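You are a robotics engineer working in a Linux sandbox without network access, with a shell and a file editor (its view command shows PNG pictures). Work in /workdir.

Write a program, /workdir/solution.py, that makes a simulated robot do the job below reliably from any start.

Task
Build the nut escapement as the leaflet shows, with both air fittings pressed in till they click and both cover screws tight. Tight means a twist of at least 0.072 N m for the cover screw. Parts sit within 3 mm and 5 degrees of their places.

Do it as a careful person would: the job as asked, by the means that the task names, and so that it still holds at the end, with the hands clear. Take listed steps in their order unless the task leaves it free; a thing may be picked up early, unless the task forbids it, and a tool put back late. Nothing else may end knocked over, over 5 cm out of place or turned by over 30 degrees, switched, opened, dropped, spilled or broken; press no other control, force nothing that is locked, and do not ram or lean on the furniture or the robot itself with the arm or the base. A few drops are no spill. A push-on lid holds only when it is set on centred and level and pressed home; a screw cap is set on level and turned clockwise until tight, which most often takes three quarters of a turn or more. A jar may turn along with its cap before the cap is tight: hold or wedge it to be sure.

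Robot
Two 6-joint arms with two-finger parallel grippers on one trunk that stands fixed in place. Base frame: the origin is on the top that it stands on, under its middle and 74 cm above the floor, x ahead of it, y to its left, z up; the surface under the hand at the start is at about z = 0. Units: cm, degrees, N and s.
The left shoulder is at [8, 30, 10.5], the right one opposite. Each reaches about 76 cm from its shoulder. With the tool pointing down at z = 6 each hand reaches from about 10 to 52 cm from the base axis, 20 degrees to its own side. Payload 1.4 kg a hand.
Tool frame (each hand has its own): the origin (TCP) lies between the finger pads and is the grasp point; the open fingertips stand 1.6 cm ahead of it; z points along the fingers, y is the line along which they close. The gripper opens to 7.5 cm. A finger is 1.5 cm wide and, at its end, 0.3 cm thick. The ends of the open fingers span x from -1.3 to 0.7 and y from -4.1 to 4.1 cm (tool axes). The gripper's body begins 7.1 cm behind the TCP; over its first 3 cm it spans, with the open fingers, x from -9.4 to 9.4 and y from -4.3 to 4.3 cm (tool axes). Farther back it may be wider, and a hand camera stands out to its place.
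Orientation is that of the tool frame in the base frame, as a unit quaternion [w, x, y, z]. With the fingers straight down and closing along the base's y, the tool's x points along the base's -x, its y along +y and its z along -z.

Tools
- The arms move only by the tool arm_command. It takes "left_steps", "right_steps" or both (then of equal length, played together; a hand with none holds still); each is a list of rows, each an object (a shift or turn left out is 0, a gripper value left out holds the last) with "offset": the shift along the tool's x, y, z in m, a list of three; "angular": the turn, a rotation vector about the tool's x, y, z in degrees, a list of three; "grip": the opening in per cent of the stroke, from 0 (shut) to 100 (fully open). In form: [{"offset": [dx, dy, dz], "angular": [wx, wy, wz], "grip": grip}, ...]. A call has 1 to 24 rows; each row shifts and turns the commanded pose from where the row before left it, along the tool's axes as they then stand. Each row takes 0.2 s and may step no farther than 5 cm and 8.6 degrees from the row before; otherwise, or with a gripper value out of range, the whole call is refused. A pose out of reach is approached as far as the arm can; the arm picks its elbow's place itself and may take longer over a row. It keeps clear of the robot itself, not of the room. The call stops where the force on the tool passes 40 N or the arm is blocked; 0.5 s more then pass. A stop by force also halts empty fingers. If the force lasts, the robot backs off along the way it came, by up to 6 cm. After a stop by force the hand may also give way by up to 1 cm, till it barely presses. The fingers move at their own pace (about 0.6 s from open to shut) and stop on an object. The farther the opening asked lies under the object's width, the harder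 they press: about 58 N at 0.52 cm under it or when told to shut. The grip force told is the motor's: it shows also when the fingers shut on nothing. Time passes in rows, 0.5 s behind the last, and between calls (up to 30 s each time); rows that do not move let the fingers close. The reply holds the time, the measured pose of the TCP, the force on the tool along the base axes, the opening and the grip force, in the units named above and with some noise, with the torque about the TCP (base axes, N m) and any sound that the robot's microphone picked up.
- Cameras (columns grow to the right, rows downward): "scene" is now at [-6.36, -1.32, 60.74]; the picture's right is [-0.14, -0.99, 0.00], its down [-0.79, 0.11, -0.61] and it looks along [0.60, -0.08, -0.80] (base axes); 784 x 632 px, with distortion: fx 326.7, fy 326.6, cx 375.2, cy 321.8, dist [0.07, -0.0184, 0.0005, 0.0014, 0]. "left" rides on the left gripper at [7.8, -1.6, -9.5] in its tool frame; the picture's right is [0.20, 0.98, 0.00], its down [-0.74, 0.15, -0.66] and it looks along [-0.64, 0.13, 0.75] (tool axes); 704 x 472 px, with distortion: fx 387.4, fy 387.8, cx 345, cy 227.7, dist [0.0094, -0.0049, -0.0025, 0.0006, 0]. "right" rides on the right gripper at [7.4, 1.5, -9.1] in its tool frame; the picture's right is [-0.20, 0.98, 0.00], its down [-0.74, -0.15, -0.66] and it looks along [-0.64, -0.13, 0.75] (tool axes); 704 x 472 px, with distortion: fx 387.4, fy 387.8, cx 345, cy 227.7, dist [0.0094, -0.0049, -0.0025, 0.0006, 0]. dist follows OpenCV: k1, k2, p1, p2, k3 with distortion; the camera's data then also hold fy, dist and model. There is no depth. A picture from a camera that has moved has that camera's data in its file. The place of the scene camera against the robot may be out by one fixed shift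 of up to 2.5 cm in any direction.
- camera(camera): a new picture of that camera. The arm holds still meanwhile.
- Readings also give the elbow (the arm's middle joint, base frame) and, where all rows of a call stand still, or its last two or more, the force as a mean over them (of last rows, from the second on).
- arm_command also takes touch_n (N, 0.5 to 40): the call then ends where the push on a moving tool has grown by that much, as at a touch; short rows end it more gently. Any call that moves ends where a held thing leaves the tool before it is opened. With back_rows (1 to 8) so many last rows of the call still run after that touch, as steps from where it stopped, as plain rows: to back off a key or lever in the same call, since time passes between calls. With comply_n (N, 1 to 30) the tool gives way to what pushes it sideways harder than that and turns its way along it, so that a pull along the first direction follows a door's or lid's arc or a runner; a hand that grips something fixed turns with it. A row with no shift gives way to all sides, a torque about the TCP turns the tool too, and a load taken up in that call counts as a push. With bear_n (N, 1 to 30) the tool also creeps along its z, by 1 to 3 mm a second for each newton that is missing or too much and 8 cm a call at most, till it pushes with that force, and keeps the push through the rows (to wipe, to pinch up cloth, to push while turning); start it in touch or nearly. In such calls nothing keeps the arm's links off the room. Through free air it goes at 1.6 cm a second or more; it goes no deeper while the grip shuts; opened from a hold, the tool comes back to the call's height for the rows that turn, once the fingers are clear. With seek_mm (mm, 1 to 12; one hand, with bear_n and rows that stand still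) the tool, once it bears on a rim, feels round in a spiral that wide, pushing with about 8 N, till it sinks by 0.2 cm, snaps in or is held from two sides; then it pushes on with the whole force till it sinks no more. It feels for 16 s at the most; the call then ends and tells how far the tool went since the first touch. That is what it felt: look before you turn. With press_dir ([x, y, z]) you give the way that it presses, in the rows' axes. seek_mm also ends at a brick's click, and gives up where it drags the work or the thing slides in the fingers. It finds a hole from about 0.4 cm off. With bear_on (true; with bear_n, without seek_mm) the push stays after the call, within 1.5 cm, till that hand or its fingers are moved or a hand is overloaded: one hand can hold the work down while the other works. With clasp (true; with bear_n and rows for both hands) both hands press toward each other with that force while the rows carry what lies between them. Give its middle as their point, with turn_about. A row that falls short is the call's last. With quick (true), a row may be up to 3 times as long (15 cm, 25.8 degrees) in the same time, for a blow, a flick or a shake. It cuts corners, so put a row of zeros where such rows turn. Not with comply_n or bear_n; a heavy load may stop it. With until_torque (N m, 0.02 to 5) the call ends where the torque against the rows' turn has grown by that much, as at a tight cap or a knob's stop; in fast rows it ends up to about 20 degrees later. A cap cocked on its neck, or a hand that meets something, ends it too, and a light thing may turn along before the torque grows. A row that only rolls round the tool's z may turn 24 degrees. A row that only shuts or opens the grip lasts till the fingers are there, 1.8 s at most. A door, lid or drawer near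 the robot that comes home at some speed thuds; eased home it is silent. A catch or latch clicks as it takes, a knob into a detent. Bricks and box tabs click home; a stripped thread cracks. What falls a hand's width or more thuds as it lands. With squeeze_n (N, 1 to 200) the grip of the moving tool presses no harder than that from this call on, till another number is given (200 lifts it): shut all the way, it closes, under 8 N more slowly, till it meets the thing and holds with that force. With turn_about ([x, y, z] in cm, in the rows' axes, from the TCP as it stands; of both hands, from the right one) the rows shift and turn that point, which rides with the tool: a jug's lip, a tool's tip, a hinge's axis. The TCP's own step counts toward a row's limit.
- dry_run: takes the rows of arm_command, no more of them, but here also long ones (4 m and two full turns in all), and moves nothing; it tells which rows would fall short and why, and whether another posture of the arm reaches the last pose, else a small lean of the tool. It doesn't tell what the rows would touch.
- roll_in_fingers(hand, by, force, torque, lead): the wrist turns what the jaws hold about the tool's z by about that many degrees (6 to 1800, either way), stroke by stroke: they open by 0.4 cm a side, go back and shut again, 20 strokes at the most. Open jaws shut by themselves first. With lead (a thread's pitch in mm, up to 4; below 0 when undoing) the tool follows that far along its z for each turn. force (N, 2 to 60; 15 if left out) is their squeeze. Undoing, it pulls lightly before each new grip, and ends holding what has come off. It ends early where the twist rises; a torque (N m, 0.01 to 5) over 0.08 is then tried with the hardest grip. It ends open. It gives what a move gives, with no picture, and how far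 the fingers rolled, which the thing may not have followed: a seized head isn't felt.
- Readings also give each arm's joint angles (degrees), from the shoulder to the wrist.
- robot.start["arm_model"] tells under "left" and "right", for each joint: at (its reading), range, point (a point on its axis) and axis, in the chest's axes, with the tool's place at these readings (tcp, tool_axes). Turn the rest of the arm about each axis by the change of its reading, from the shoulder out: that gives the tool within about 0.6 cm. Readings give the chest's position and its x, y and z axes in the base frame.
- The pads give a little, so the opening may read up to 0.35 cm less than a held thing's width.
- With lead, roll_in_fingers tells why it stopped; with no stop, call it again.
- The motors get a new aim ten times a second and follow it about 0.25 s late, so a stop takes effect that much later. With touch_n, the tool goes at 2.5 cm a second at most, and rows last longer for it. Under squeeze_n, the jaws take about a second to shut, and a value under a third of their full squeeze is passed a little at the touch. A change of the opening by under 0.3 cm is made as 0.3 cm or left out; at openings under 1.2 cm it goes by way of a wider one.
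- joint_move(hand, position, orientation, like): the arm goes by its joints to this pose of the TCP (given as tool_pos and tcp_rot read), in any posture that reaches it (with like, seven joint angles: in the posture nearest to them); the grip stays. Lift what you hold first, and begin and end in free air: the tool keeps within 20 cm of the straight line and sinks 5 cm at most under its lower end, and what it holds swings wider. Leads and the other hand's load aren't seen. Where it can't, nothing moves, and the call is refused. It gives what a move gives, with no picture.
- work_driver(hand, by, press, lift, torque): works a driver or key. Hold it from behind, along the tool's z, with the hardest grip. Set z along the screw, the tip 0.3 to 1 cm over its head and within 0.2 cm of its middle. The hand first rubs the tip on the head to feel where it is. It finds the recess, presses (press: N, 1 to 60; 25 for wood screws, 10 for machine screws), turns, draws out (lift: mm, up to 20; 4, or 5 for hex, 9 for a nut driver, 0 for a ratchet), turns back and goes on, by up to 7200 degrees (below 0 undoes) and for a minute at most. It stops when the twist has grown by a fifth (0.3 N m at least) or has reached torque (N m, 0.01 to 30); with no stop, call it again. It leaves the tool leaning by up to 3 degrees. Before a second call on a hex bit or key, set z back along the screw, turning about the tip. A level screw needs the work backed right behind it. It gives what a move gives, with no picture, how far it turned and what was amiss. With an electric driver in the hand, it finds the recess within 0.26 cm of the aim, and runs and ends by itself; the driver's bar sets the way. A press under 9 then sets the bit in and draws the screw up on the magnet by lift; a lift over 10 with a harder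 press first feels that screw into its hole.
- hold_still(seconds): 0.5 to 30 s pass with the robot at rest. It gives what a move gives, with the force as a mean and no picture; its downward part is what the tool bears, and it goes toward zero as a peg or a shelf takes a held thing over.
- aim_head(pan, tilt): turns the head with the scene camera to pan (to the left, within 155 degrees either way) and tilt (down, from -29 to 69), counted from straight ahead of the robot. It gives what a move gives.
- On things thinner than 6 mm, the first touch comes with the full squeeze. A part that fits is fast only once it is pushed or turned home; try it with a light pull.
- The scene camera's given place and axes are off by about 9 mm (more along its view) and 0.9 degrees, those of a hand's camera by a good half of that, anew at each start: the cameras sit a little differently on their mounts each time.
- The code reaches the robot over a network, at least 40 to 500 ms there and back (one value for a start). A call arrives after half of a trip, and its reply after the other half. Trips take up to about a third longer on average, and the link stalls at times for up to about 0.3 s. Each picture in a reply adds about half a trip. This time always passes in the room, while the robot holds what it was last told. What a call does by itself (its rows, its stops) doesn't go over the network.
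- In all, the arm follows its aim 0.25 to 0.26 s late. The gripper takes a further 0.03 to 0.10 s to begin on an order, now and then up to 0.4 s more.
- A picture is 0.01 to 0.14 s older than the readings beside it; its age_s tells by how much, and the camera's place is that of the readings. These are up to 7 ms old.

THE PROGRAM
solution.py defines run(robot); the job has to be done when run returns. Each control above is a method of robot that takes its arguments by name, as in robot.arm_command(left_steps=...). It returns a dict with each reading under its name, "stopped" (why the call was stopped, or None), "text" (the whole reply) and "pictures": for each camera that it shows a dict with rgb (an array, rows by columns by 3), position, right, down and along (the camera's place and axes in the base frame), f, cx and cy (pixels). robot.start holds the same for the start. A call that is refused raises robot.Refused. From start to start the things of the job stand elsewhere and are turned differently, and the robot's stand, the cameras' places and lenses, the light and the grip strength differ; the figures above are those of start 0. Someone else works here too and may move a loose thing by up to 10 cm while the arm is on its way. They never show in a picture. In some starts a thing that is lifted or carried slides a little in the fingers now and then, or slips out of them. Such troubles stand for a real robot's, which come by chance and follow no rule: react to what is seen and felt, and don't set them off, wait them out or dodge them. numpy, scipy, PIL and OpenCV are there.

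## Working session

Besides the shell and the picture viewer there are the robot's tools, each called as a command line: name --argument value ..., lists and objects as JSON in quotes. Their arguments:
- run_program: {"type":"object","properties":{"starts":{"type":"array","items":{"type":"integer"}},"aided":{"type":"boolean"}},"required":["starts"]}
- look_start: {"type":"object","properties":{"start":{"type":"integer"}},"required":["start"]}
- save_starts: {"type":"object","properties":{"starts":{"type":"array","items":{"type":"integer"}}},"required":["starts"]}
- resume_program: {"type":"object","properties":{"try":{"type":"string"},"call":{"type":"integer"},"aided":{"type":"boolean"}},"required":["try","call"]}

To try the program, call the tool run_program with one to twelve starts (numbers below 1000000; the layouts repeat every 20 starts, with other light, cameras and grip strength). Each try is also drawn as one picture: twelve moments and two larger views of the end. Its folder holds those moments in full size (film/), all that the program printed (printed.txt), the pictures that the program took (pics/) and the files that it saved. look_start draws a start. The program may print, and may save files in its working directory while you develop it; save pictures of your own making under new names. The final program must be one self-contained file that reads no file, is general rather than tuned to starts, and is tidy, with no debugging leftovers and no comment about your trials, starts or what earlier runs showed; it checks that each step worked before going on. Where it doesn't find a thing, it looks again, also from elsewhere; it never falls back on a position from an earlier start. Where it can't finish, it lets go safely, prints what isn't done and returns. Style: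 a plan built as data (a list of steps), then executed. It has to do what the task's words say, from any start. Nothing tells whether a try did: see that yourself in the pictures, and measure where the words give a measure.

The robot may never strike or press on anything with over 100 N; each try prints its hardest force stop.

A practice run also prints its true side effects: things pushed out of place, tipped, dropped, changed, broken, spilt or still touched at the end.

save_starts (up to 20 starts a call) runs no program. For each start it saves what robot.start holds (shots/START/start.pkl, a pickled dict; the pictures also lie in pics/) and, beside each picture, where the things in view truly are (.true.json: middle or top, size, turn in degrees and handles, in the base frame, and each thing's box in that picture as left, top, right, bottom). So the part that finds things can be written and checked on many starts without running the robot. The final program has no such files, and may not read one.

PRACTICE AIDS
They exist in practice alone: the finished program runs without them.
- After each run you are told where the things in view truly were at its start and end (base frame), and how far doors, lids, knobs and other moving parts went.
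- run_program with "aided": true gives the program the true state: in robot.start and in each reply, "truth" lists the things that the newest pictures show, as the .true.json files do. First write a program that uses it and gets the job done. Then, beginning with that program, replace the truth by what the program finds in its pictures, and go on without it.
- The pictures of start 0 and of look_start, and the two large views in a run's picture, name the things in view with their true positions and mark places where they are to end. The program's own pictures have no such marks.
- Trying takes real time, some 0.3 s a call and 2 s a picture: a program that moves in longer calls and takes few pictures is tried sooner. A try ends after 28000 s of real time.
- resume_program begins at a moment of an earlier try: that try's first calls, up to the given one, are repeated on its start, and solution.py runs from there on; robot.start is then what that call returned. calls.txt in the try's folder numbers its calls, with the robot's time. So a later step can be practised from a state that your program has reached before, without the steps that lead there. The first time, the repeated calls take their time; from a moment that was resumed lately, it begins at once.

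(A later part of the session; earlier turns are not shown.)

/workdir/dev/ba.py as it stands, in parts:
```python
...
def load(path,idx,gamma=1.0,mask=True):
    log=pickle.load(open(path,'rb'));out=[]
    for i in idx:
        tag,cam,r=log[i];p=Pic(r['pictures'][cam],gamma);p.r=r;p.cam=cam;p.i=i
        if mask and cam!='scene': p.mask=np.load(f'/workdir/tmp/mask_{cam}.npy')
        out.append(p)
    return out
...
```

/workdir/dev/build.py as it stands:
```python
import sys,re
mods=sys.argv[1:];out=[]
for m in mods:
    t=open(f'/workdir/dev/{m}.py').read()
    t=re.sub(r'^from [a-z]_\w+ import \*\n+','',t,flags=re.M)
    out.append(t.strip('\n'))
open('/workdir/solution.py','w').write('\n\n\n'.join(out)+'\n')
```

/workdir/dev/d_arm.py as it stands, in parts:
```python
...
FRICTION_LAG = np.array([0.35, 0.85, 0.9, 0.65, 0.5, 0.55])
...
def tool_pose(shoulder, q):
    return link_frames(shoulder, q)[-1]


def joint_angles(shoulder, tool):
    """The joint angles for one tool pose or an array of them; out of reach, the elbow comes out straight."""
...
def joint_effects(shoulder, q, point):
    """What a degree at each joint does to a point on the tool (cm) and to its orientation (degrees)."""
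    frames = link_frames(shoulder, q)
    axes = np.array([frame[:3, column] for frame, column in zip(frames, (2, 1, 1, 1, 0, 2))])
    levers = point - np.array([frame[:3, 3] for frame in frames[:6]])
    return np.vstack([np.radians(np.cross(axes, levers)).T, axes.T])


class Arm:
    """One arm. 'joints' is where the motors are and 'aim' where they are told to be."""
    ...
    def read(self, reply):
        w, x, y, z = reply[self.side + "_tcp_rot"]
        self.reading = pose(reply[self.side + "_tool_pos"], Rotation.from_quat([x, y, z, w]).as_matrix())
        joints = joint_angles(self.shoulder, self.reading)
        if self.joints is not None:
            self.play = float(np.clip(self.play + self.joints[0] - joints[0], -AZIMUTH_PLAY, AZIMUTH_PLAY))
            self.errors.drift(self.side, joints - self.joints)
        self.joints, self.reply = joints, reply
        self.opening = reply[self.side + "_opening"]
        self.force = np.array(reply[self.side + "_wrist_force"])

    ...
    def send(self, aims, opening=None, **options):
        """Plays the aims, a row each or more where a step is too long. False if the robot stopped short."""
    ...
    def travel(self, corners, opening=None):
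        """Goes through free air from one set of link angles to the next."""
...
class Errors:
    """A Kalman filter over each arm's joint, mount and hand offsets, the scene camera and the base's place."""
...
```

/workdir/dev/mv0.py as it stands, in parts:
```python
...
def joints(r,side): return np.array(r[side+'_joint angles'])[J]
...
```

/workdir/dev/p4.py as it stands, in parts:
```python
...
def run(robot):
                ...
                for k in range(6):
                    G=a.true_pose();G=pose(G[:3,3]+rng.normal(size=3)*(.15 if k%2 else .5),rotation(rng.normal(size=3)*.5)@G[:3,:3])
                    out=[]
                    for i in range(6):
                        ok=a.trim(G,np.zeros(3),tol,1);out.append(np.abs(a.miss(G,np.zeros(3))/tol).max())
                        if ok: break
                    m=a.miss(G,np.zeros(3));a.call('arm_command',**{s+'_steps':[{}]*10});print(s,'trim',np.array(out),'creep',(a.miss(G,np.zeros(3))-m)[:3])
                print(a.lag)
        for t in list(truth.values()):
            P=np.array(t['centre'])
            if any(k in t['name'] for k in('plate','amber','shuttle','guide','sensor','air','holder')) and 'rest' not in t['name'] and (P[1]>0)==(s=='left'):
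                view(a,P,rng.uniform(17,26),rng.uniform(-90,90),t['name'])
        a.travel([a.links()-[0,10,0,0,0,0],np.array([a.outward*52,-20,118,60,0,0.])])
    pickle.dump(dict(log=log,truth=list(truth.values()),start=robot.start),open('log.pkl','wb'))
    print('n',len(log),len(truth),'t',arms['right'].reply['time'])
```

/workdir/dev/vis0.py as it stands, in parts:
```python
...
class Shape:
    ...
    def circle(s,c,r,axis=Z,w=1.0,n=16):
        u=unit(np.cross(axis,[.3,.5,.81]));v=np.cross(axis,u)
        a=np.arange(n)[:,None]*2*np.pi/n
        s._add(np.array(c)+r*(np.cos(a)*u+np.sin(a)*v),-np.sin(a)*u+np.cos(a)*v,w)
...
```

run_program --starts '[20,33]' --aided true

```text
start 20: the program ran to its end; ended at 167 s after 114 calls; force stops 0; side effects: none; picture: runs/006_start20/film.png
truly, at the start (base frame, cm): brass wear plate middle [17.9, 16.2, 1.6], turned -98.0 degrees; track rail middle [24.3, 15.3, 1.7], turned -98.0 degrees; track rail middle [28.9, 14.7, 1.7], turned -98.0 degrees; amber cover middle [42.0, 30.3, 0.9], turned -54.0 degrees; white shuttle middle [19.1, 2.0, 1.4], turned 161.0 degrees; red guide middle [23.4, -27.8, 0.9], turned 132.0 degrees; air cylinder middle [26.1, -44.0, 1.4], turned -31.0 degrees; orange sensor middle [44.5, -17.3, 2.6], turned -162.0 degrees; air fitting middle [21.3, -20.1, 0.6], turned 36.0 degrees; air fitting middle [53.6, -32.5, 0.6], turned -136.0 degrees; cover screw middle [45.5, -25.2, 2.4], turned -88.0 degrees; cover screw middle [45.6, -29.6, 2.4], turned -88.0 degrees; fitting stand middle [38.0, -31.5, 1.2], turned -90.0 degrees; screw holder middle [45.6, -27.4, 1.3], turned -88.0 degrees; cover rest middle [38.3, 21.3, 0.6], turned -100.0 degrees; plate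 rest middle [22.4, 15.6, 0.6], turned -98.0 degrees
truly, at the end (base frame, cm): brass wear plate middle [17.9, 16.2, 1.6], turned -98.0 degrees; track rail middle [24.3, 15.3, 1.7], turned -98.0 degrees; track rail middle [28.9, 14.7, 1.7], turned -98.0 degrees; amber cover middle [42.0, 30.3, 0.9], turned -54.0 degrees; white shuttle middle [19.1, 2.0, 1.4], turned 161.0 degrees; red guide middle [23.4, -27.8, 0.9], turned 132.0 degrees; air cylinder middle [26.1, -44.0, 1.4], turned -31.0 degrees; orange sensor middle [44.5, -17.3, 2.6], turned -162.0 degrees; air fitting middle [21.3, -20.1, 0.6], turned 36.0 degrees; air fitting middle [53.6, -32.5, 0.6], turned -136.0 degrees; cover screw middle [45.5, -25.2, 2.4], turned -88.0 degrees; cover screw middle [45.6, -29.6, 2.4], turned -88.0 degrees; fitting stand middle [38.0, -31.5, 1.2], turned -90.0 degrees; screw holder middle [45.6, -27.4, 1.3], turned -88.0 degrees; plate rest middle [22.4, 15.6, 0.6], turned -98.0 degrees; cover rest middle [38.3, 21.3, 0.6], turned -100.0 degrees
left trim [5.17 2.39 1.72 1.72 2.94 1.59] creep [-0.    0.02 -0.  ]
left trim [1.06 0.96] creep [-0.    0.01 -0.03]
left trim [1.63 1.31 1.38 2.38 1.43 1.05] creep [-0.02 -0.01 -0.02]
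left trim [5.04 4.18 2.12 1.91 1.71 2.63] creep [-0.01 -0.01 -0.02]
left trim [5.01 2.08 1.27 1.31 1.42 0.74] creep [0.03 0.   0.03]
left trim [4.34 5.38 1.85 1.34 1.86 1.14] creep [ 0.    0.03 -0.05]
{1: array([0.26, 1.37, 0.75, 0.48, 0.38, 0.65]), -1: array([-0.29, -1.06, -1.11, -0.68, -0.56, -0.54])}
right trim [3.   3.09 2.21 1.68 1.57 2.76] creep [-0.   -0.03 -0.02]
right trim [5.37 3.83 2.5  0.77] creep [-0.02  0.04 -0.  ]
right trim [0.51] creep [-0.03 -0.    0.  ]
right trim [3.15 1.5  0.67] creep [ 0.01  0.01 -0.01]
right trim [2.66 4.94 2.67 3.98 1.31 0.95] creep [0.01 0.01 0.02]
right trim [0.72] creep [0.   0.   0.01]
{1: array([0.38, 0.87, 0.79, 0.52, 0.55, 0.63]), -1: array([-0.25, -1.24, -0.9 , -0.61, -0.22, -0.54])}
n 21 19 t 166.7

start 33: the program ran to its end; ended at 119 s after 75 calls; force stops 0; side effects: none; picture: runs/006_start33/film.png
truly, at the start (base frame, cm): brass wear plate middle [17.5, 47.0, 1.6], turned -95.0 degrees; track rail middle [24.0, 46.5, 1.7], turned -95.0 degrees; track rail middle [28.5, 46.2, 1.7], turned -95.0 degrees; amber cover middle [48.4, 49.9, 1.7], turned -47.0 degrees; white shuttle middle [10.4, -0.2, 1.4], turned -166.0 degrees; red guide middle [18.7, -2.7, 0.9], turned 121.0 degrees; air cylinder middle [28.8, 2.9, 1.4], turned -137.0 degrees; orange sensor middle [26.6, -7.4, 2.6], turned -8.0 degrees; air fitting middle [21.1, -11.3, 0.6], turned 158.0 degrees; air fitting middle [35.5, 10.1, 0.6], turned -101.0 degrees; cover screw middle [47.9, 1.4, 2.4], turned -115.0 degrees; cover screw middle [46.0, -2.6, 2.4], turned -115.0 degrees; bench screwdriver middle [45.2, 19.7, 1.5], turned -89.0 degrees; escapement base middle [32.8, 22.2, 2.2], turned -90.0 degrees; cover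 rest middle [44.1, 46.3, 0.6], turned -111.0 degrees; leaflet middle [63.5, 16.9, 13.3], turned -94.0 degrees
truly, at the end (base frame, cm): track rail middle [24.0, 46.5, 1.7], turned -95.0 degrees; track rail middle [28.5, 46.2, 1.7], turned -95.0 degrees; amber cover middle [48.4, 49.9, 1.7], turned -47.0 degrees; white shuttle middle [10.4, -0.2, 1.4], turned -166.0 degrees; red guide middle [18.7, -2.7, 0.9], turned 121.0 degrees; air cylinder middle [28.8, 2.9, 1.4], turned -137.0 degrees; orange sensor middle [26.6, -7.4, 2.6], turned -8.0 degrees; air fitting middle [24.0, -15.7, 0.6], turned 77.0 degrees; air fitting middle [35.5, 10.1, 0.6], turned -101.0 degrees; cover screw middle [47.9, 1.4, 2.4], turned -115.0 degrees; cover screw middle [46.0, -2.6, 2.4], turned -115.0 degrees; plate rest middle [22.0, 46.7, 0.6], turned -95.0 degrees; cover rest middle [44.1, 46.3, 0.6], turned -111.0 degrees; escapement base middle [32.8, 22.2, 2.2], turned -90.0 degrees; bench screwdriver middle [45.2, 19.7, 1.5], turned -89.0 degrees
left trim [2.82 5.17 2.01 1.05 3.18 0.77] creep [-0.01  0.   -0.03]
left trim [1.69 1.36 0.9 ] creep [-0.01  0.   -0.03]
left trim [4.66 2.08 1.12 0.95] creep [-0.02  0.01 -0.02]
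left trim [2.24 0.92] creep [ 0.01 -0.    0.01]
left trim [1.6  3.44 1.84 0.93] creep [ 0.01 -0.   -0.  ]
left trim [4.16 2.17 1.99 1.08 1.5  1.25] creep [-0.03  0.01  0.02]
{1: array([0.27, 0.82, 0.47, 0.36, 0.48, 0.34]), -1: array([-0.38, -0.95, -1.02, -0.5 , -0.62, -0.65])}
n 19 20 t 118.8
```

```bash
cd /workdir/dev; python3 - <<'E'
t=open('p4.py').read()
a=t.index("                tol=np");b=t.index("        for t in list(truth")
t=t[:a]+'''                for k in range(45):
                    step=np.zeros(6)
                    if k%15<12:
                        for j in range(6):
                            if rng.random()<.5:
                                sg=np.sign(a.aim[j]-a.joints[j]) if rng.random()<.55 else rng.choice([-1,1])
                                if abs(a.joints[j]-ident[-k][2][j] if k else 0)>1.2: sg=np.sign(ident[-k][2][j]-a.joints[j])
                                step[j]=a.joints[j]+sg*(FRICTION_LAG[j]+rng.uniform(-.15,.5))-a.aim[j]
                    n=int(rng.choice([1,1,3,6]));a.send([a.aim+step]*n)
                    ident.append((s,a.aim.copy(),a.joints.copy(),a.reply['time'],n,k,a.reply[s+'_joint angles'],a.force))
'''+t[b:]
t=t.replace("log=[];","log=[];ident=[];").replace("dict(log=log,","dict(ident=ident,log=log,")
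open('p4.py','w').write(t)
E
python3 build.py a_geom d_arm p4
```

```text
(no output)
```

run_program --starts '[21,22,24,26,27,28,31,32,34,35,38]' --aided true

```text
start 21: the program ran to its end; ended at 202 s after 141 calls; force stops 0; side effects: none; picture: runs/007_start21/film.png
truly, at the start (base frame, cm): brass wear plate middle [22.8, 14.8, 1.6], turned -117.0 degrees; track rail middle [28.6, 11.8, 1.7], turned -117.0 degrees; track rail middle [32.7, 9.7, 1.7], turned -117.0 degrees; amber cover middle [47.7, 25.3, 0.9], turned -147.0 degrees; white shuttle middle [46.3, -18.5, 1.4], turned 123.0 degrees; red guide middle [28.8, -27.6, 0.9], turned 108.0 degrees; air cylinder middle [28.5, -35.4, 1.4], turned -27.0 degrees; orange sensor middle [22.3, -25.5, 2.6], turned -42.0 degrees; air fitting middle [21.0, -39.0, 0.6], turned -126.0 degrees; air fitting middle [23.2, -34.6, 0.6], turned 87.0 degrees; cover screw middle [45.2, -32.3, 2.4], turned -94.0 degrees; cover screw middle [44.9, -36.6, 2.4], turned -94.0 degrees; fitting stand middle [38.0, -31.5, 1.2], turned -90.0 degrees; screw holder middle [45.0, -34.5, 1.3], turned -94.0 degrees; cover rest middle [46.5, 15.5, 0.6], turned -90.0 degrees; plate rest middle [26.8, 12.7, 0.6], turned -117.0 degrees
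truly, at the end (base frame, cm): brass wear plate middle [22.8, 14.8, 1.6], turned -117.0 degrees; track rail middle [28.6, 11.8, 1.7], turned -117.0 degrees; track rail middle [32.7, 9.7, 1.7], turned -117.0 degrees; amber cover middle [47.7, 25.3, 0.9], turned -147.0 degrees; white shuttle middle [46.3, -18.5, 1.4], turned 123.0 degrees; red guide middle [28.8, -27.6, 0.9], turned 108.0 degrees; air cylinder middle [28.5, -35.4, 1.4], turned -27.0 degrees; orange sensor middle [22.3, -25.5, 2.6], turned -42.0 degrees; air fitting middle [21.0, -39.0, 0.6], turned -126.0 degrees; air fitting middle [23.2, -34.6, 0.6], turned 87.0 degrees; cover screw middle [45.2, -32.3, 2.4], turned -94.0 degrees; cover screw middle [44.9, -36.6, 2.4], turned -94.0 degrees; fitting stand middle [38.0, -31.5, 1.2], turned -90.0 degrees; screw holder middle [45.0, -34.5, 1.3], turned -94.0 degrees; plate rest middle [26.8, 12.7, 0.6], turned -117.0 degrees; escapement base middle [32.8, -7.8, 2.2], turned -90.0 degrees
n 22 19 t 201.8

start 22: the program ran to its end; ended at 204 s after 140 calls; force stops 0; side effects: none; picture: runs/007_start22/film.png
truly, at the start (base frame, cm): brass wear plate middle [25.2, 20.4, 1.6], turned -89.0 degrees; track rail middle [31.7, 20.6, 1.7], turned -89.0 degrees; track rail middle [36.3, 20.6, 1.7], turned -89.0 degrees; amber cover middle [44.0, 14.9, 1.8], turned -92.0 degrees; white shuttle middle [33.2, -40.2, 1.4], turned -141.0 degrees; red guide middle [12.4, -21.4, 0.9], turned -47.0 degrees; air cylinder middle [15.7, 1.8, 1.4], turned 81.0 degrees; orange sensor middle [26.7, -21.3, 2.6], turned 105.0 degrees; air fitting middle [17.4, -28.6, 0.6], turned -117.0 degrees; air fitting middle [19.0, -18.8, 0.6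], turned -5.0 degrees; cover screw middle [47.4, -23.0, 2.4], turned -101.0 degrees; cover screw middle [46.6, -27.3, 2.4], turned -101.0 degrees; fitting stand middle [38.0, -26.5, 1.2], turned -90.0 degrees; screw holder middle [47.0, -25.2, 1.3], turned -101.0 degrees; cover rest middle [46.4, 20.1, 0.6], turned -97.0 degrees; plate rest middle [29.7, 20.5, 0.6], turned -89.0 degrees
truly, at the end (base frame, cm): brass wear plate middle [25.2, 20.4, 1.6], turned -89.0 degrees; track rail middle [31.7, 20.6, 1.7], turned -89.0 degrees; track rail middle [36.3, 20.6, 1.7], turned -89.0 degrees; amber cover middle [44.0, 14.9, 1.8], turned -92.0 degrees; white shuttle middle [33.2, -40.2, 1.4], turned -141.0 degrees; red guide middle [12.4, -21.4, 0.9], turned -47.0 degrees; air cylinder middle [15.7, 1.8, 1.4], turned 81.0 degrees; orange sensor middle [26.7, -21.3, 2.6], turned 105.0 degrees; air fitting middle [17.4, -28.6, 0.6], turned -117.0 degrees; air fitting middle [19.0, -18.8, 0.6], turned -5.0 degrees; cover screw middle [47.4, -23.0, 2.4], turned -101.0 degrees; cover screw middle [46.6, -27.3, 2.4], turned -101.0 degrees; fitting stand middle [38.0, -26.5, 1.2], turned -90.0 degrees; plate rest middle [29.7, 20.5, 0.6], turned -89.0 degrees; screw holder middle [47.0, -25.2, 1.3], turned -101.0 degrees; cover rest middle [46.4, 20.1, 0.6], turned -97.0 degrees
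n 20 18 t 204.0

start 24: the program ran to its end; ended at 190 s after 144 calls; force stops 0; side effects: none; picture: runs/007_start24/film.png
truly, at the start (base frame, cm): brass wear plate middle [21.6, 37.4, 1.6], turned -121.0 degrees; track rail middle [27.1, 34.0, 1.7], turned -121.0 degrees; track rail middle [31.1, 31.6, 1.7], turned -121.0 degrees; amber cover middle [51.3, 41.4, 0.9], turned -172.0 degrees; white shuttle middle [17.9, -11.9, 1.4], turned -147.0 degrees; red guide middle [17.9, 2.2, 0.9], turned -156.0 degrees; air cylinder middle [35.5, -27.6, 1.4], turned 104.0 degrees; orange sensor middle [29.2, -4.7, 2.6], turned 155.0 degrees; air fitting middle [34.1, -5.3, 0.6], turned -75.0 degrees; air fitting middle [28.4, -27.5, 0.6], turned -142.0 degrees; cover screw middle [45.9, -8.5, 2.4], turned -77.0 degrees; cover screw middle [46.9, -12.8, 2.4], turned -77.0 degrees; cover rest middle [44.5, 34.6, 0.6], turned -96.0 degrees; bench screwdriver middle [47.2, 17.8, 1.5], turned -86.0 degrees; plate rest middle [25.4, 35.0, 0.6], turned -121.0 degrees; fitting stand middle [37.6, -12.7, 1.2], turned -86.0 degrees
truly, at the end (base frame, cm): brass wear plate middle [21.6, 37.4, 1.6], turned -121.0 degrees; track rail middle [27.1, 34.0, 1.7], turned -121.0 degrees; track rail middle [31.1, 31.6, 1.7], turned -121.0 degrees; amber cover middle [51.3, 41.4, 0.9], turned -172.0 degrees; white shuttle middle [17.9, -11.9, 1.4], turned -147.0 degrees; red guide middle [17.9, 2.2, 0.9], turned -156.0 degrees; air cylinder middle [35.5, -27.6, 1.4], turned 104.0 degrees; orange sensor middle [29.2, -4.7, 2.6], turned 155.0 degrees; air fitting middle [34.1, -5.3, 0.6], turned -75.0 degrees; air fitting middle [28.4, -27.5, 0.6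], turned -142.0 degrees; cover screw middle [45.9, -8.5, 2.4], turned -77.0 degrees; cover screw middle [46.9, -12.8, 2.4], turned -77.0 degrees; plate rest middle [25.4, 35.0, 0.6], turned -121.0 degrees; cover rest middle [44.5, 34.6, 0.6], turned -96.0 degrees; escapement base middle [32.8, 12.2, 2.2], turned -90.0 degrees; fitting stand middle [37.6, -12.7, 1.2], turned -86.0 degrees
n 22 19 t 190.2

start 26: the program ran to its end; ended at 204 s after 141 calls; force stops 0; side effects: none; picture: runs/007_start26/film.png
truly, at the start (base frame, cm): brass wear plate middle [20.9, 15.0, 1.6], turned -83.0 degrees; track rail middle [27.4, 15.7, 1.7], turned -83.0 degrees; track rail middle [31.9, 16.3, 1.7], turned -83.0 degrees; amber cover middle [43.4, 23.3, 2.1], turned 98.0 degrees; white shuttle middle [34.4, -42.2, 1.4], turned 178.0 degrees; red guide middle [18.8, -21.7, 0.9], turned -142.0 degrees; air cylinder middle [23.2, -35.1, 1.4], turned -140.0 degrees; orange sensor middle [56.2, -26.0, 2.6], turned 129.0 degrees; air fitting middle [20.8, -28.4, 0.6], turned -178.0 degrees; air fitting middle [27.6, -16.0, 0.6], turned 11.0 degrees; cover screw middle [44.1, -21.0, 2.4], turned -89.0 degrees; cover screw middle [44.2, -25.4, 2.4], turned -89.0 degrees; fitting stand middle [38.0, -26.5, 1.2], turned -90.0 degrees; cover rest middle [43.1, 25.6, 0.6], turned -117.0 degrees; screw holder middle [44.1, -23.2, 1.3], turned -89.0 degrees; plate rest middle [25.4, 15.5, 0.6], turned -83.0 degrees
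truly, at the end (base frame, cm): brass wear plate middle [20.9, 15.0, 1.6], turned -83.0 degrees; track rail middle [27.4, 15.7, 1.7], turned -83.0 degrees; track rail middle [31.9, 16.3, 1.7], turned -83.0 degrees; amber cover middle [43.4, 23.3, 2.1], turned 98.0 degrees; white shuttle middle [34.4, -42.2, 1.4], turned 178.0 degrees; red guide middle [18.8, -21.7, 0.9], turned -142.0 degrees; air cylinder middle [23.2, -35.1, 1.4], turned -140.0 degrees; orange sensor middle [56.2, -26.0, 2.6], turned 129.0 degrees; air fitting middle [20.8, -28.4, 0.6], turned -178.0 degrees; air fitting middle [27.6, -16.0, 0.6], turned 11.0 degrees; cover screw middle [44.1, -21.0, 2.4], turned -89.0 degrees; cover screw middle [44.2, -25.4, 2.4], turned -89.0 degrees; fitting stand middle [38.0, -26.5, 1.2], turned -90.0 degrees; cover rest middle [43.1, 25.6, 0.6], turned -117.0 degrees; plate rest middle [25.4, 15.5, 0.6], turned -83.0 degrees; screw holder middle [44.1, -23.2, 1.3], turned -89.0 degrees
n 21 18 t 203.9

start 27: the program ran to its end; ended at 213 s after 140 calls; force stops 0; side effects: none; picture: runs/007_start27/film.png
truly, at the start (base frame, cm): brass wear plate middle [20.5, 20.9, 1.6], turned -62.0 degrees; track rail middle [26.3, 24.0, 1.7], turned -62.0 degrees; track rail middle [30.3, 26.2, 1.7], turned -62.0 degrees; amber cover middle [46.6, 25.8, 1.8], turned -86.0 degrees; white shuttle middle [30.9, -26.8, 1.4], turned 5.0 degrees; red guide middle [19.1, -19.8, 0.9], turned 115.0 degrees; air cylinder middle [30.8, -41.8, 1.4], turned -34.0 degrees; orange sensor middle [26.3, -17.7, 2.6], turned -139.0 degrees; air fitting middle [51.3, -31.4, 0.6], turned 15.0 degrees; air fitting middle [23.8, -25.4, 0.6], turned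 -168.0 degrees; cover screw middle [47.8, -21.4, 2.4], turned -87.0 degrees; cover screw middle [48.0, -25.8, 2.4], turned -87.0 degrees; fitting stand middle [38.0, -26.5, 1.2], turned -90.0 degrees; cover rest middle [42.8, 21.5, 0.6], turned -90.0 degrees; screw holder middle [47.9, -23.6, 1.3], turned -87.0 degrees; plate rest middle [24.5, 23.1, 0.6], turned -62.0 degrees
truly, at the end (base frame, cm): brass wear plate middle [20.5, 20.9, 1.6], turned -62.0 degrees; track rail middle [26.3, 24.0, 1.7], turned -62.0 degrees; track rail middle [30.3, 26.2, 1.7], turned -62.0 degrees; amber cover middle [46.6, 25.8, 1.8], turned -86.0 degrees; white shuttle middle [30.9, -26.8, 1.4], turned 5.0 degrees; red guide middle [19.1, -19.8, 0.9], turned 115.0 degrees; air cylinder middle [30.8, -41.8, 1.4], turned -34.0 degrees; orange sensor middle [26.3, -17.7, 2.6], turned -139.0 degrees; air fitting middle [51.3, -31.4, 0.6], turned 15.0 degrees; air fitting middle [23.8, -25.4, 0.6], turned -168.0 degrees; cover screw middle [47.8, -21.4, 2.4], turned -87.0 degrees; cover screw middle [48.0, -25.8, 2.4], turned -87.0 degrees; plate rest middle [24.5, 23.1, 0.6], turned -62.0 degrees; fitting stand middle [38.0, -26.5, 1.2], turned -90.0 degrees; cover rest middle [42.8, 21.5, 0.6], turned -90.0 degrees; screw holder middle [47.9, -23.6, 1.3], turned -87.0 degrees
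n 22 18 t 213.3

start 28: the program ran to its end; ended at 205 s after 139 calls; force stops 0; side effects: none; picture: runs/007_start28/film.png
truly, at the start (base frame, cm): brass wear plate middle [20.7, 23.1, 1.6], turned -104.0 degrees; track rail middle [27.0, 21.5, 1.7], turned -104.0 degrees; track rail middle [31.5, 20.4, 1.7], turned -104.0 degrees; amber cover middle [53.8, 37.3, 0.9], turned 88.0 degrees; white shuttle middle [28.3, -38.9, 1.4], turned -85.0 degrees; red guide middle [14.0, 0.9, 0.9], turned 147.0 degrees; air cylinder middle [13.0, -13.3, 1.4], turned 137.0 degrees; orange sensor middle [54.9, -25.3, 2.6], turned -100.0 degrees; air fitting middle [20.0, -6.8, 0.6], turned 45.0 degrees; air fitting middle [31.1, -26.4, 0.6], turned -165.0 degrees; cover screw middle [45.7, -12.9, 2.4], turned -84.0 degrees; cover screw middle [46.1, -17.3, 2.4], turned -84.0 degrees; fitting stand middle [38.0, -21.5, 1.2], turned -90.0 degrees; cover rest middle [48.1, 29.2, 0.6], turned -126.0 degrees; screw holder middle [45.9, -15.1, 1.3], turned -84.0 degrees; plate rest middle [25.1, 22.0, 0.6], turned -104.0 degrees
truly, at the end (base frame, cm): brass wear plate middle [20.7, 23.1, 1.6], turned -104.0 degrees; track rail middle [27.0, 21.5, 1.7], turned -104.0 degrees; track rail middle [31.5, 20.4, 1.7], turned -104.0 degrees; amber cover middle [53.8, 37.3, 0.9], turned 88.0 degrees; white shuttle middle [28.3, -38.9, 1.4], turned -85.0 degrees; red guide middle [14.0, 0.9, 0.9], turned 147.0 degrees; air cylinder middle [13.0, -13.3, 1.4], turned 137.0 degrees; orange sensor middle [54.9, -25.3, 2.6], turned -100.0 degrees; air fitting middle [20.0, -6.8, 0.6], turned 45.0 degrees; air fitting middle [31.1, -26.4, 0.6], turned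 -165.0 degrees; cover screw middle [45.7, -12.9, 2.4], turned -84.0 degrees; cover screw middle [46.1, -17.3, 2.4], turned -84.0 degrees; plate rest middle [25.1, 22.0, 0.6], turned -104.0 degrees; fitting stand middle [38.0, -21.5, 1.2], turned -90.0 degrees; cover rest middle [48.1, 29.2, 0.6], turned -126.0 degrees; screw holder middle [45.9, -15.1, 1.3], turned -84.0 degrees
n 21 19 t 204.6

start 31: the program ran to its end; ended at 229 s after 139 calls; force stops 0; side effects: none; picture: runs/007_start31/film.png
truly, at the start (base frame, cm): brass wear plate middle [19.9, 39.9, 1.6], turned -125.0 degrees; track rail middle [25.2, 36.2, 1.7], turned -125.0 degrees; track rail middle [29.0, 33.5, 1.7], turned -125.0 degrees; amber cover middle [45.5, 42.2, 1.8], turned 179.0 degrees; white shuttle middle [12.8, 12.3, 1.4], turned 27.0 degrees; red guide middle [11.1, 3.8, 0.9], turned 176.0 degrees; air cylinder middle [42.7, -25.2, 1.4], turned -106.0 degrees; orange sensor middle [44.1, 1.9, 2.6], turned -76.0 degrees; air fitting middle [13.3, -9.2, 0.6], turned 66.0 degrees; air fitting middle [14.4, -21.8, 0.6], turned 114.0 degrees; cover screw middle [41.6, -9.0, 2.4], turned -110.0 degrees; cover screw middle [40.1, -13.1, 2.4], turned -110.0 degrees; bench screwdriver middle [43.5, 19.1, 1.5], turned -75.0 degrees; cover rest middle [43.4, 37.8, 0.6], turned -86.0 degrees; plate rest middle [23.6, 37.3, 0.6], turned -125.0 degrees; screw holder middle [40.9, -11.1, 1.3], turned -110.0 degrees
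truly, at the end (base frame, cm): brass wear plate middle [19.9, 39.9, 1.6], turned -125.0 degrees; track rail middle [25.2, 36.2, 1.7], turned -125.0 degrees; track rail middle [29.0, 33.5, 1.7], turned -125.0 degrees; amber cover middle [45.5, 42.2, 1.8], turned 179.0 degrees; white shuttle middle [12.8, 12.3, 1.4], turned 27.0 degrees; red guide middle [11.1, 3.8, 0.9], turned 176.0 degrees; air cylinder middle [42.7, -25.2, 1.4], turned -106.0 degrees; orange sensor middle [44.1, 1.9, 2.6], turned -76.0 degrees; air fitting middle [13.3, -9.2, 0.6], turned 66.0 degrees; air fitting middle [14.4, -21.8, 0.6], turned 114.0 degrees; cover screw middle [41.6, -9.0, 2.4], turned -110.0 degrees; cover screw middle [40.1, -13.1, 2.4], turned -110.0 degrees; plate rest middle [23.6, 37.3, 0.6], turned -125.0 degrees; cover rest middle [43.4, 37.8, 0.6], turned -86.0 degrees; bench screwdriver middle [43.5, 19.1, 1.5], turned -75.0 degrees; escapement base middle [27.8, 12.2, 2.2], turned -90.0 degrees
n 21 19 t 229.1

start 32: the program ran to its end; ended at 181 s after 139 calls; force stops 0; side effects: none; picture: runs/007_start32/film.png
truly, at the start (base frame, cm): brass wear plate middle [14.0, 14.0, 1.6], turned -115.0 degrees; track rail middle [19.9, 11.3, 1.7], turned -115.0 degrees; track rail middle [24.1, 9.3, 1.7], turned -115.0 degrees; amber cover middle [39.3, 18.6, 1.7], turned 65.0 degrees; white shuttle middle [30.2, -47.9, 1.4], turned 175.0 degrees; red guide middle [16.6, -5.8, 0.9], turned -141.0 degrees; air cylinder middle [25.2, -30.4, 1.4], turned -113.0 degrees; orange sensor middle [48.5, -18.9, 2.6], turned -160.0 degrees; air fitting middle [53.5, -10.4, 0.6], turned 31.0 degrees; air fitting middle [35.0, -40.2, 0.6],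 turned 93.0 degrees; cover screw middle [49.0, -27.6, 2.4], turned -94.0 degrees; cover screw middle [48.6, -32.0, 2.4], turned -94.0 degrees; fitting stand middle [38.0, -31.5, 1.2], turned -90.0 degrees; screw holder middle [48.8, -29.8, 1.3], turned -94.0 degrees; cover rest middle [33.8, 13.4, 0.6], turned -100.0 degrees; escapement base middle [32.8, -7.8, 2.2], turned -90.0 degrees
truly, at the end (base frame, cm): brass wear plate middle [14.0, 14.0, 1.6], turned -115.0 degrees; track rail middle [19.9, 11.3, 1.7], turned -115.0 degrees; track rail middle [24.1, 9.3, 1.7], turned -115.0 degrees; amber cover middle [39.3, 18.6, 1.7], turned 65.0 degrees; white shuttle middle [30.2, -47.9, 1.4], turned 175.0 degrees; red guide middle [16.6, -5.8, 0.9], turned -141.0 degrees; air cylinder middle [25.2, -30.4, 1.4], turned -113.0 degrees; orange sensor middle [48.5, -18.9, 2.6], turned -160.0 degrees; air fitting middle [53.5, -10.4, 0.6], turned 31.0 degrees; air fitting middle [35.0, -40.2, 0.6], turned 93.0 degrees; cover screw middle [49.0, -27.6, 2.4], turned -94.0 degrees; cover screw middle [48.6, -32.0, 2.4], turned -94.0 degrees; fitting stand middle [38.0, -31.5, 1.2], turned -90.0 degrees; screw holder middle [48.8, -29.8, 1.3], turned -94.0 degrees; plate rest middle [18.1, 12.1, 0.6], turned -115.0 degrees; cover rest middle [33.8, 13.4, 0.6], turned -100.0 degrees
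n 21 19 t 180.7

start 34: the program ran to its end; ended at 131 s after 88 calls; force stops 0; side effects: none; picture: runs/007_start34/film.png
truly, at the start (base frame, cm): brass wear plate middle [18.0, 41.7, 1.6], turned -69.0 degrees; track rail middle [24.1, 44.0, 1.7], turned -69.0 degrees; track rail middle [28.4, 45.7, 1.7], turned -69.0 degrees; amber cover middle [45.7, 53.5, 1.8], turned -118.0 degrees; white shuttle middle [14.5, 7.7, 1.4], turned 39.0 degrees; red guide middle [52.4, -14.0, 0.9], turned -43.0 degrees; air cylinder middle [12.4, -5.9, 1.4], turned 54.0 degrees; orange sensor middle [28.9, 5.0, 2.6], turned -9.0 degrees; air fitting middle [20.6, 20.7, 0.6], turned 168.0 degrees; air fitting middle [32.8, 0.8, 0.6], turned -89.0 degrees; cover screw middle [45.7, 1.8, 2.4], turned -94.0 degrees; cover screw middle [45.4, -2.6, 2.4], turned -94.0 degrees; plate rest middle [22.2, 43.3, 0.6], turned -69.0 degrees; fitting stand middle [38.0, -1.5, 1.2], turned -90.0 degrees; cover rest middle [43.4, 48.0, 0.6], turned -99.0 degrees; screw holder middle [45.5, -0.4, 1.3], turned -94.0 degrees
truly, at the end (base frame, cm): brass wear plate middle [18.0, 41.7, 1.6], turned -69.0 degrees; track rail middle [24.1, 44.0, 1.7], turned -69.0 degrees; track rail middle [28.4, 45.7, 1.7], turned -69.0 degrees; amber cover middle [45.7, 53.5, 1.8], turned -118.0 degrees; white shuttle middle [14.5, 7.7, 1.4], turned 39.0 degrees; red guide middle [52.4, -14.0, 0.9], turned -43.0 degrees; air cylinder middle [12.4, -5.9, 1.4], turned 54.0 degrees; orange sensor middle [28.9, 5.0, 2.6], turned -9.0 degrees; air fitting middle [20.6, 20.7, 0.6], turned 168.0 degrees; air fitting middle [32.8, 0.8, 0.6], turned -89.0 degrees; cover screw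 middle [45.7, 1.8, 2.4], turned -94.0 degrees; cover screw middle [45.4, -2.6, 2.4], turned -94.0 degrees; plate rest middle [22.2, 43.3, 0.6], turned -69.0 degrees; cover rest middle [43.4, 48.0, 0.6], turned -99.0 degrees; escapement base middle [32.8, 22.2, 2.2], turned -90.0 degrees; bench screwdriver middle [46.3, 21.6, 1.5], turned -78.0 degrees
n 19 19 t 131.3

start 35: the program ran to its end; ended at 212 s after 139 calls; force stops 0; side effects: none; picture: runs/007_start35/film.png
truly, at the start (base frame, cm): brass wear plate middle [21.4, 22.1, 1.6], turned -53.0 degrees; track rail middle [26.6, 26.0, 1.7], turned -53.0 degrees; track rail middle [30.3, 28.8, 1.7], turned -53.0 degrees; amber cover middle [42.0, 25.1, 2.1], turned 86.0 degrees; white shuttle middle [18.9, 5.2, 1.4], turned 178.0 degrees; red guide middle [34.6, -35.7, 0.9], turned 31.0 degrees; air cylinder middle [52.7, -8.7, 1.4], turned 180.0 degrees; orange sensor middle [57.4, -26.0, 2.6], turned 7.0 degrees; air fitting middle [27.8, -24.1, 0.6], turned 102.0 degrees; air fitting middle [29.6, -16.2, 0.6], turned -137.0 degrees; cover screw middle [50.1, -24.0, 2.4], turned -90.0 degrees; cover rest middle [40.4, 22.8, 0.6], turned -113.0 degrees; fitting stand middle [38.0, -21.5, 1.2], turned -90.0 degrees; screw holder middle [50.0, -21.8, 1.3], turned -90.0 degrees; plate rest middle [25.0, 24.8, 0.6], turned -53.0 degrees; bench screwdriver middle [45.1, 3.3, 1.5], turned -96.0 degrees
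truly, at the end (base frame, cm): brass wear plate middle [21.4, 22.1, 1.6], turned -53.0 degrees; track rail middle [26.6, 26.0, 1.7], turned -53.0 degrees; track rail middle [30.3, 28.8, 1.7], turned -53.0 degrees; amber cover middle [42.0, 25.1, 2.1], turned 86.0 degrees; white shuttle middle [18.9, 5.2, 1.4], turned 178.0 degrees; red guide middle [34.6, -35.7, 0.9], turned 31.0 degrees; air cylinder middle [52.7, -8.7, 1.4], turned 180.0 degrees; orange sensor middle [57.4, -26.0, 2.6], turned 7.0 degrees; air fitting middle [27.8, -24.1, 0.6], turned 102.0 degrees; air fitting middle [29.6, -16.2, 0.6], turned -137.0 degrees; plate rest middle [25.0, 24.8, 0.6], turned -53.0 degrees; cover rest middle [40.4, 22.8, 0.6], turned -113.0 degrees; fitting stand middle [38.0, -21.5, 1.2], turned -90.0 degrees; screw holder middle [50.0, -21.8, 1.3], turned -90.0 degrees
n 20 19 t 211.6

start 38: the program ran to its end; ended at 138 s after 89 calls; force stops 0; side effects: none; picture: runs/007_start38/film.png
truly, at the start (base frame, cm): brass wear plate middle [14.8, 45.1, 1.6], turned -83.0 degrees; track rail middle [21.3, 45.9, 1.7], turned -83.0 degrees; track rail middle [25.8, 46.5, 1.7], turned -83.0 degrees; amber cover middle [33.4, 48.6, 2.1], turned 73.0 degrees; white shuttle middle [30.4, 1.3, 1.4], turned 139.0 degrees; red guide middle [47.2, -11.4, 0.9], turned -86.0 degrees; air cylinder middle [18.3, 5.3, 1.4], turned 167.0 degrees; orange sensor middle [21.4, 18.1, 2.6], turned -104.0 degrees; air fitting middle [39.2, -14.1, 0.6], turned 164.0 degrees; air fitting middle [23.7, -10.7, 0.6], turned -68.0 degrees; cover screw middle [44.8, 2.9, 2.4], turned -72.0 degrees; bench screwdriver middle [46.3, 23.6, 1.5], turned -86.0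 degrees; escapement base middle [32.8, 22.2, 2.2], turned -90.0 degrees; leaflet middle [64.0, 21.4, 13.3], turned -98.0 degrees; cover rest middle [34.6, 51.9, 0.6], turned -107.0 degrees; plate rest middle [19.3, 45.6, 0.6], turned -83.0 degrees
truly, at the end (base frame, cm): brass wear plate middle [14.8, 45.1, 1.6], turned -83.0 degrees; track rail middle [21.3, 45.9, 1.7], turned -83.0 degrees; track rail middle [25.8, 46.5, 1.7], turned -83.0 degrees; amber cover middle [34.0, 41.7, 1.5], turned 78.0 degrees; white shuttle middle [30.4, 1.3, 1.4], turned 139.0 degrees; red guide middle [47.2, -11.4, 0.9], turned -86.0 degrees; air cylinder middle [18.3, 5.3, 1.4], turned 167.0 degrees; orange sensor middle [21.4, 18.1, 2.6], turned -104.0 degrees; air fitting middle [39.2, -14.1, 0.6], turned 164.0 degrees; air fitting middle [23.7, -10.7, 0.6], turned -68.0 degrees; cover screw middle [44.8, 2.9, 2.4], turned -72.0 degrees; cover screw middle [46.2, -1.3, 2.4], turned -72.0 degrees; plate rest middle [19.3, 45.6, 0.6], turned -83.0 degrees; cover rest middle [34.8, 51.3, 0.6], turned -114.0 degrees; escapement base middle [32.8, 22.2, 2.2], turned -90.0 degrees; bench screwdriver middle [46.3, 23.6, 1.5], turned -86.0 degrees
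n 19 21 t 137.4
```

```bash
cd /workdir/dev; cat > t9.py <<'E'
import pickle,glob,numpy as np
np.set_printoptions(suppress=True,linewidth=220,precision=2)
import cv2
rows=[]
im=np.full((900,1800,3),255,np.uint8)
for f in sorted(glob.glob('../runs/007_*/log.pkl')):
    I=pickle.load(open(f,'rb'))['ident']
    for side in('left','right'):
        D=[d for d in I if d[0]==side]
        if not D: continue
        A=np.array([d[1] for d in D]);Q=np.array([d[2] for d in D]);n=np.array([d[4] for d in D])
        dq=np.diff(Q,axis=0);lag=(A-Q)[1:];da=np.diff(A,axis=0);out=[]
        for j in range(6):
            for sg in(1,-1):
                m=(dq[:,j]*sg>.1)&(np.abs(da[:,j])>.01);out.append((lag[m,j].mean() if m.any() else np.nan,lag[m,j].std() if m.sum()>1 else np.nan))
        if len(rows)<8: print(f[-10:-8],side[0],' '.join(f'{a:5.2f}±{b:.2f}' for a,b in out))
        rows.append((A,Q,n,out))
print(np.nanmean([r[3] for r in rows],0).T,np.nanstd([r[3] for r in rows],0)[:,0])
for k,(A,Q,n,_) in enumerate(rows[:2]):
    for j in range(6):
        x0=20+600*(j%3);y0=110+225*(j//3)+450*k
        for S,c in((A,(0,0,255)),(Q,(255,0,0))):
            pts=np.c_[x0+np.arange(len(S))*12.5,y0-(S[:,j]-np.median(Q[:,j]))*45].astype(np.int32)
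            cv2.polylines(im,[pts],False,c,1,cv2.LINE_AA)
            for p in pts: cv2.circle(im,tuple(map(int,p)),2,c,-1)
        cv2.putText(im,f'J{j+1}',(x0,y0-80),0,.6,(0,0,0),1)
cv2.imwrite('../tmp/a.png',im)
E
python3 t9.py 2>/dev/null
```

```text
21 l  0.29±0.12 -0.27±0.09  0.84±0.15   nan±nan  0.91±0.18 -0.58±0.89  0.21±0.84 -0.63±0.22  0.53±0.09 -0.48±0.16  0.45±0.09 -0.52±0.08
21 r  0.28±0.13 -0.24±0.08  0.95±0.04  0.01±1.06  0.13±0.80 -0.88±0.15  0.58±0.12 -0.46±0.09  0.61±0.16 -0.47±0.13  0.19±0.55 -0.77±0.04
22 l  0.37±0.09 -0.33±0.15  1.05±nan -1.04±nan  0.29±0.69 -0.71±0.14  0.44±0.12 -0.60±0.16  0.52±0.08 -0.50±0.21  0.67±nan -0.62±0.06
22 r  0.40±0.02 -0.34±0.11  0.94±0.11 -0.99±0.12  0.72±0.25 -0.54±0.75  0.43±0.11 -0.58±0.12  0.69±0.01 -0.65±0.12  0.59±0.13 -0.46±0.06
24 l  0.15±0.20 -0.30±0.14  0.72±0.19 -0.92±0.14  0.41±0.65 -0.93±0.10  0.21±0.43 -0.48±0.18  0.52±0.19 -0.47±0.10  0.55±0.26 -0.58±0.18
24 r  0.25±0.11 -0.36±0.10  0.46±0.75 -0.95±0.20  0.81±0.25 -0.26±0.71  0.18±0.18 -0.46±0.12  0.39±0.45 -0.57±0.15  0.61±0.07 -0.53±0.12
26 l  0.20±0.15 -0.31±0.12  0.79±0.00 -0.93±0.27  0.34±0.27 -0.87±0.26  0.62±0.25 -0.41±0.31  0.47±0.09 -0.22±0.60  0.50±0.09 -0.58±0.06
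26 r  0.32±0.15 -0.25±0.18  0.92±0.17 -0.78±0.01  0.60±0.22 -0.66±0.32  0.15±0.66 -0.57±0.23  0.68±0.01 -0.54±0.05  0.41±0.08 -0.50±0.07
[[ 0.29 -0.3   0.71 -0.8   0.51 -0.68  0.45 -0.51  0.54 -0.49  0.51 -0.48]
 [ 0.12  0.12  0.42  0.26  0.34  0.36  0.28  0.22  0.13  0.2   0.16  0.14]] [0.08 0.05 0.26 0.31 0.23 0.23 0.19 0.12 0.09 0.1  0.13 0.13]
```

View /workdir/tmp/a.png

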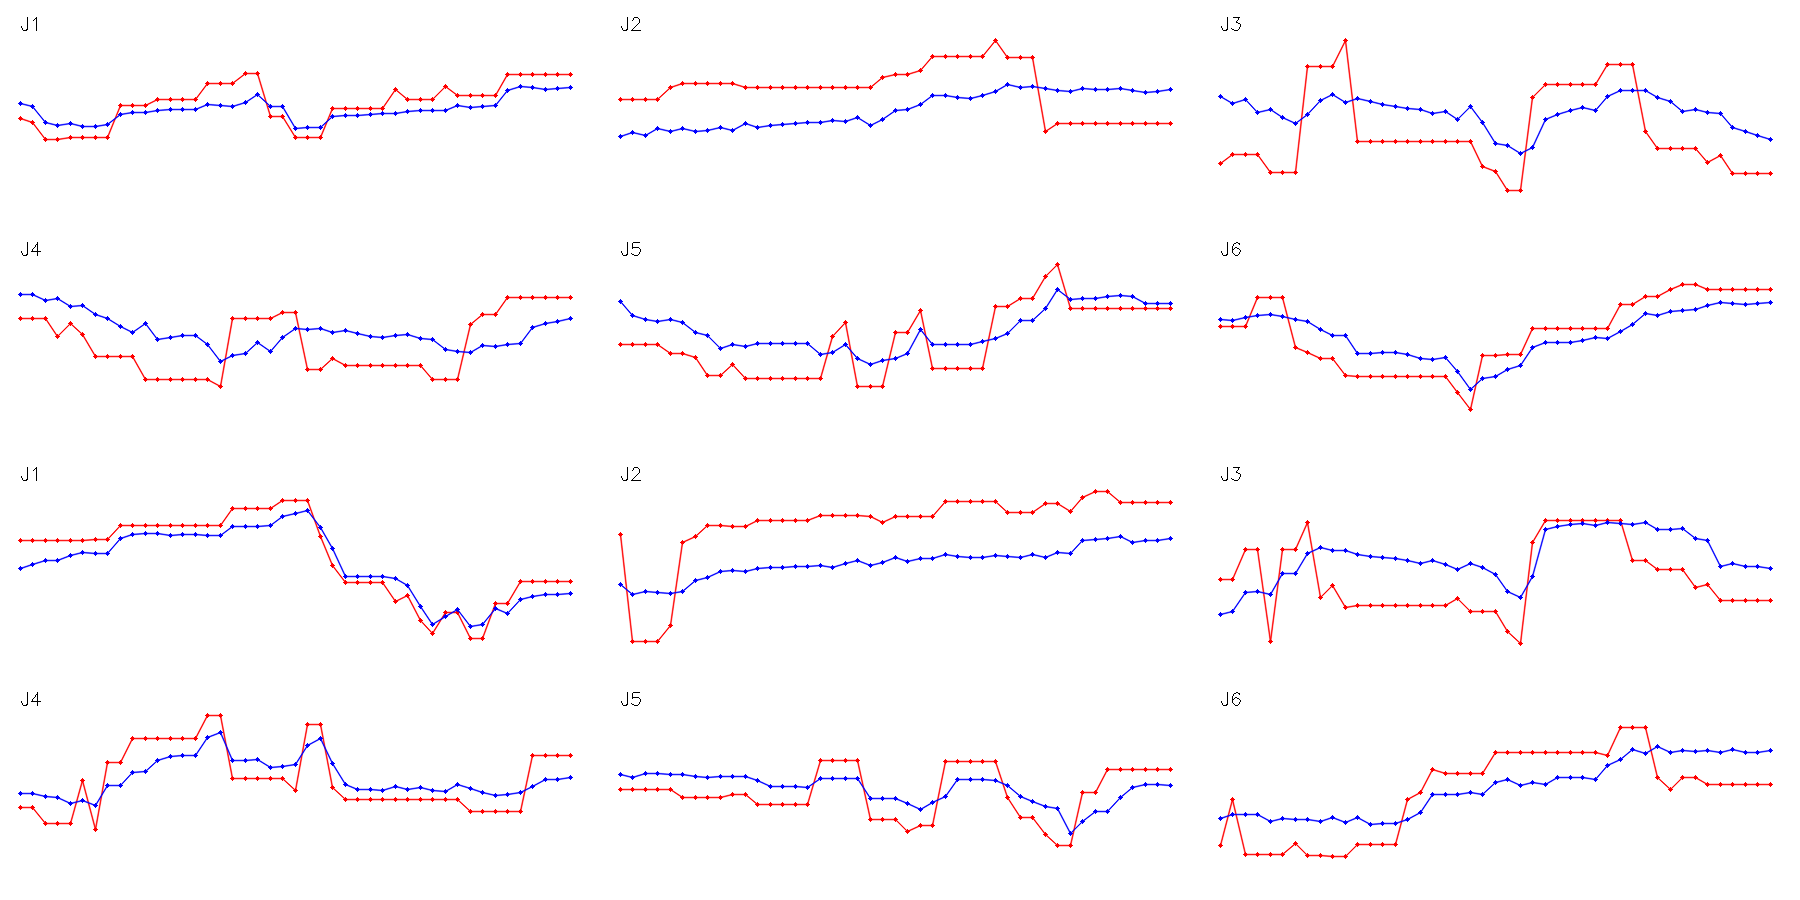

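```bash
cd /workdir/dev; python3 - <<'E'
import pickle,glob,numpy as np
from d_arm import *
np.set_printoptions(suppress=True,linewidth=220,precision=3)
data=pickle.load(open('../tmp/kin.pkl','rb'))
for side,sg in(('left',-1),('right',1)):
    E=[]
    for s in(3,15,17):
        for o in data[s,side]:
            q=joint_angles(np.array([6,-30*sg,10.5]),o['rd']);r=(o['q']-[0,0,0,0,90,0])*[sg,1,1,1,sg,sg];T=tool_pose(np.array([6,-30*sg,10.5]),r)
            E.append(np.r_[q-r,o['rd'][:3,3]-T[:3,3]])
    print(np.mean(E,0),np.std(E,0))
L=pickle.load(open('../runs/007_start21/log.pkl','rb'));print({k:v for k,v in L['log'][8]['pic'].items() if k!='rgb'})
E
python3 - <<'E'
t=open('/workdir/dev/d_arm.py').read()
t=t.replace('''        joints = joint_angles(self.shoulder, self.reading)
''','''        joints = joint_angles(self.shoulder, self.reading)
        told = np.delete(reply[self.side + "_joint angles"], 2) - 90.0 * np.eye(6)[4]
        told[[0, 4, 5]] *= -self.outward
        sharpness = joint_effects(self.shoulder, joints, self.reading[:3, 3]) * np.array([[4.0]] * 3 + [[1.0]] * 3)
        joints += np.linalg.solve(sharpness.T @ sharpness + np.eye(6), told - joints)
''')
open('/workdir/dev/d_arm.py','w').write(t)
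E
cat > p5.py <<'E'
import pickle
np.set_printoptions(suppress=True,linewidth=200,precision=2)
def run(robot):
    a=Arm(robot,'right',Errors());rng=np.random.default_rng(int(robot.start['left_tool_pos'][2]*100));log=[]
    def pat(n,a0,a1,w): return [(-1)**(i//w)*(a0+(a1-a0)*i/(n-1)) for i in range(n)]
    P=dict(p1=pat(10,2.6,1.0,1),p2=pat(12,1.9,.8,2),p3=pat(9,1.8,1.8,1),p4=pat(6,2.4,1.4,1),p5=pat(15,1.7,.8,3),p6=pat(20,2.4,.9,1))
    q0=np.array([25,20,80,70,0,30.])
    a.travel([q0-[0,8,0,0,0,0],q0])
    for rep in range(12):
        for name in list(P)+['pulse']:
            step=rng.normal(size=6)*.3;step[0]=0;step[1:]-=.3*(a.joints-q0)[1:];before=a.joints.copy();goal=before+step
            mask=np.array([0,1,1,1,1,1.])
            if name=='pulse': a.send([goal+np.sign(step)*FRICTION_LAG*1.15]*3+[goal])
            else: a.send([goal+mask*np.sign(step)*FRICTION_LAG*v for v in P[name]]+[goal])
            log.append((name,step,a.joints-goal))
    pickle.dump(log,open('log.pkl','wb'))
    for name in list(P)+['pulse']:
        E=np.array([l[2] for l in log if l[0]==name]);S=np.array([l[1] for l in log if l[0]==name])
        print(name,'mean',E.mean(0)[1:],'sd',E.std(0)[1:],'short',(E*np.sign(S)).mean(0)[1:])
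E
python3 build.py a_geom d_arm p5
```

```text
[ 0.001  0.02  -0.006 -0.011  0.018 -0.004  0.001 -0.008 -0.007] [0.041 0.06  0.074 0.072 0.063 0.057 0.024 0.021 0.026]
[ 0.002  0.014  0.003 -0.011  0.007  0.     0.004  0.002 -0.007] [0.037 0.063 0.087 0.089 0.058 0.066 0.022 0.022 0.027]
{'position': array([37.97,  5.36, 19.4 ]), 'right': array([ 0.834, -0.529,  0.16 ]), 'down': array([-0.476, -0.539,  0.695]), 'along': array([-0.281, -0.656, -0.701]), 'f': 387.4, 'cx': 345.0, 'cy': 227.7, 'fy': 387.8, 'dist': array([ 0.009, -0.005, -0.003,  0.001,  0.   ]), 'model': 'radial', 'age_s': 0.014}
```

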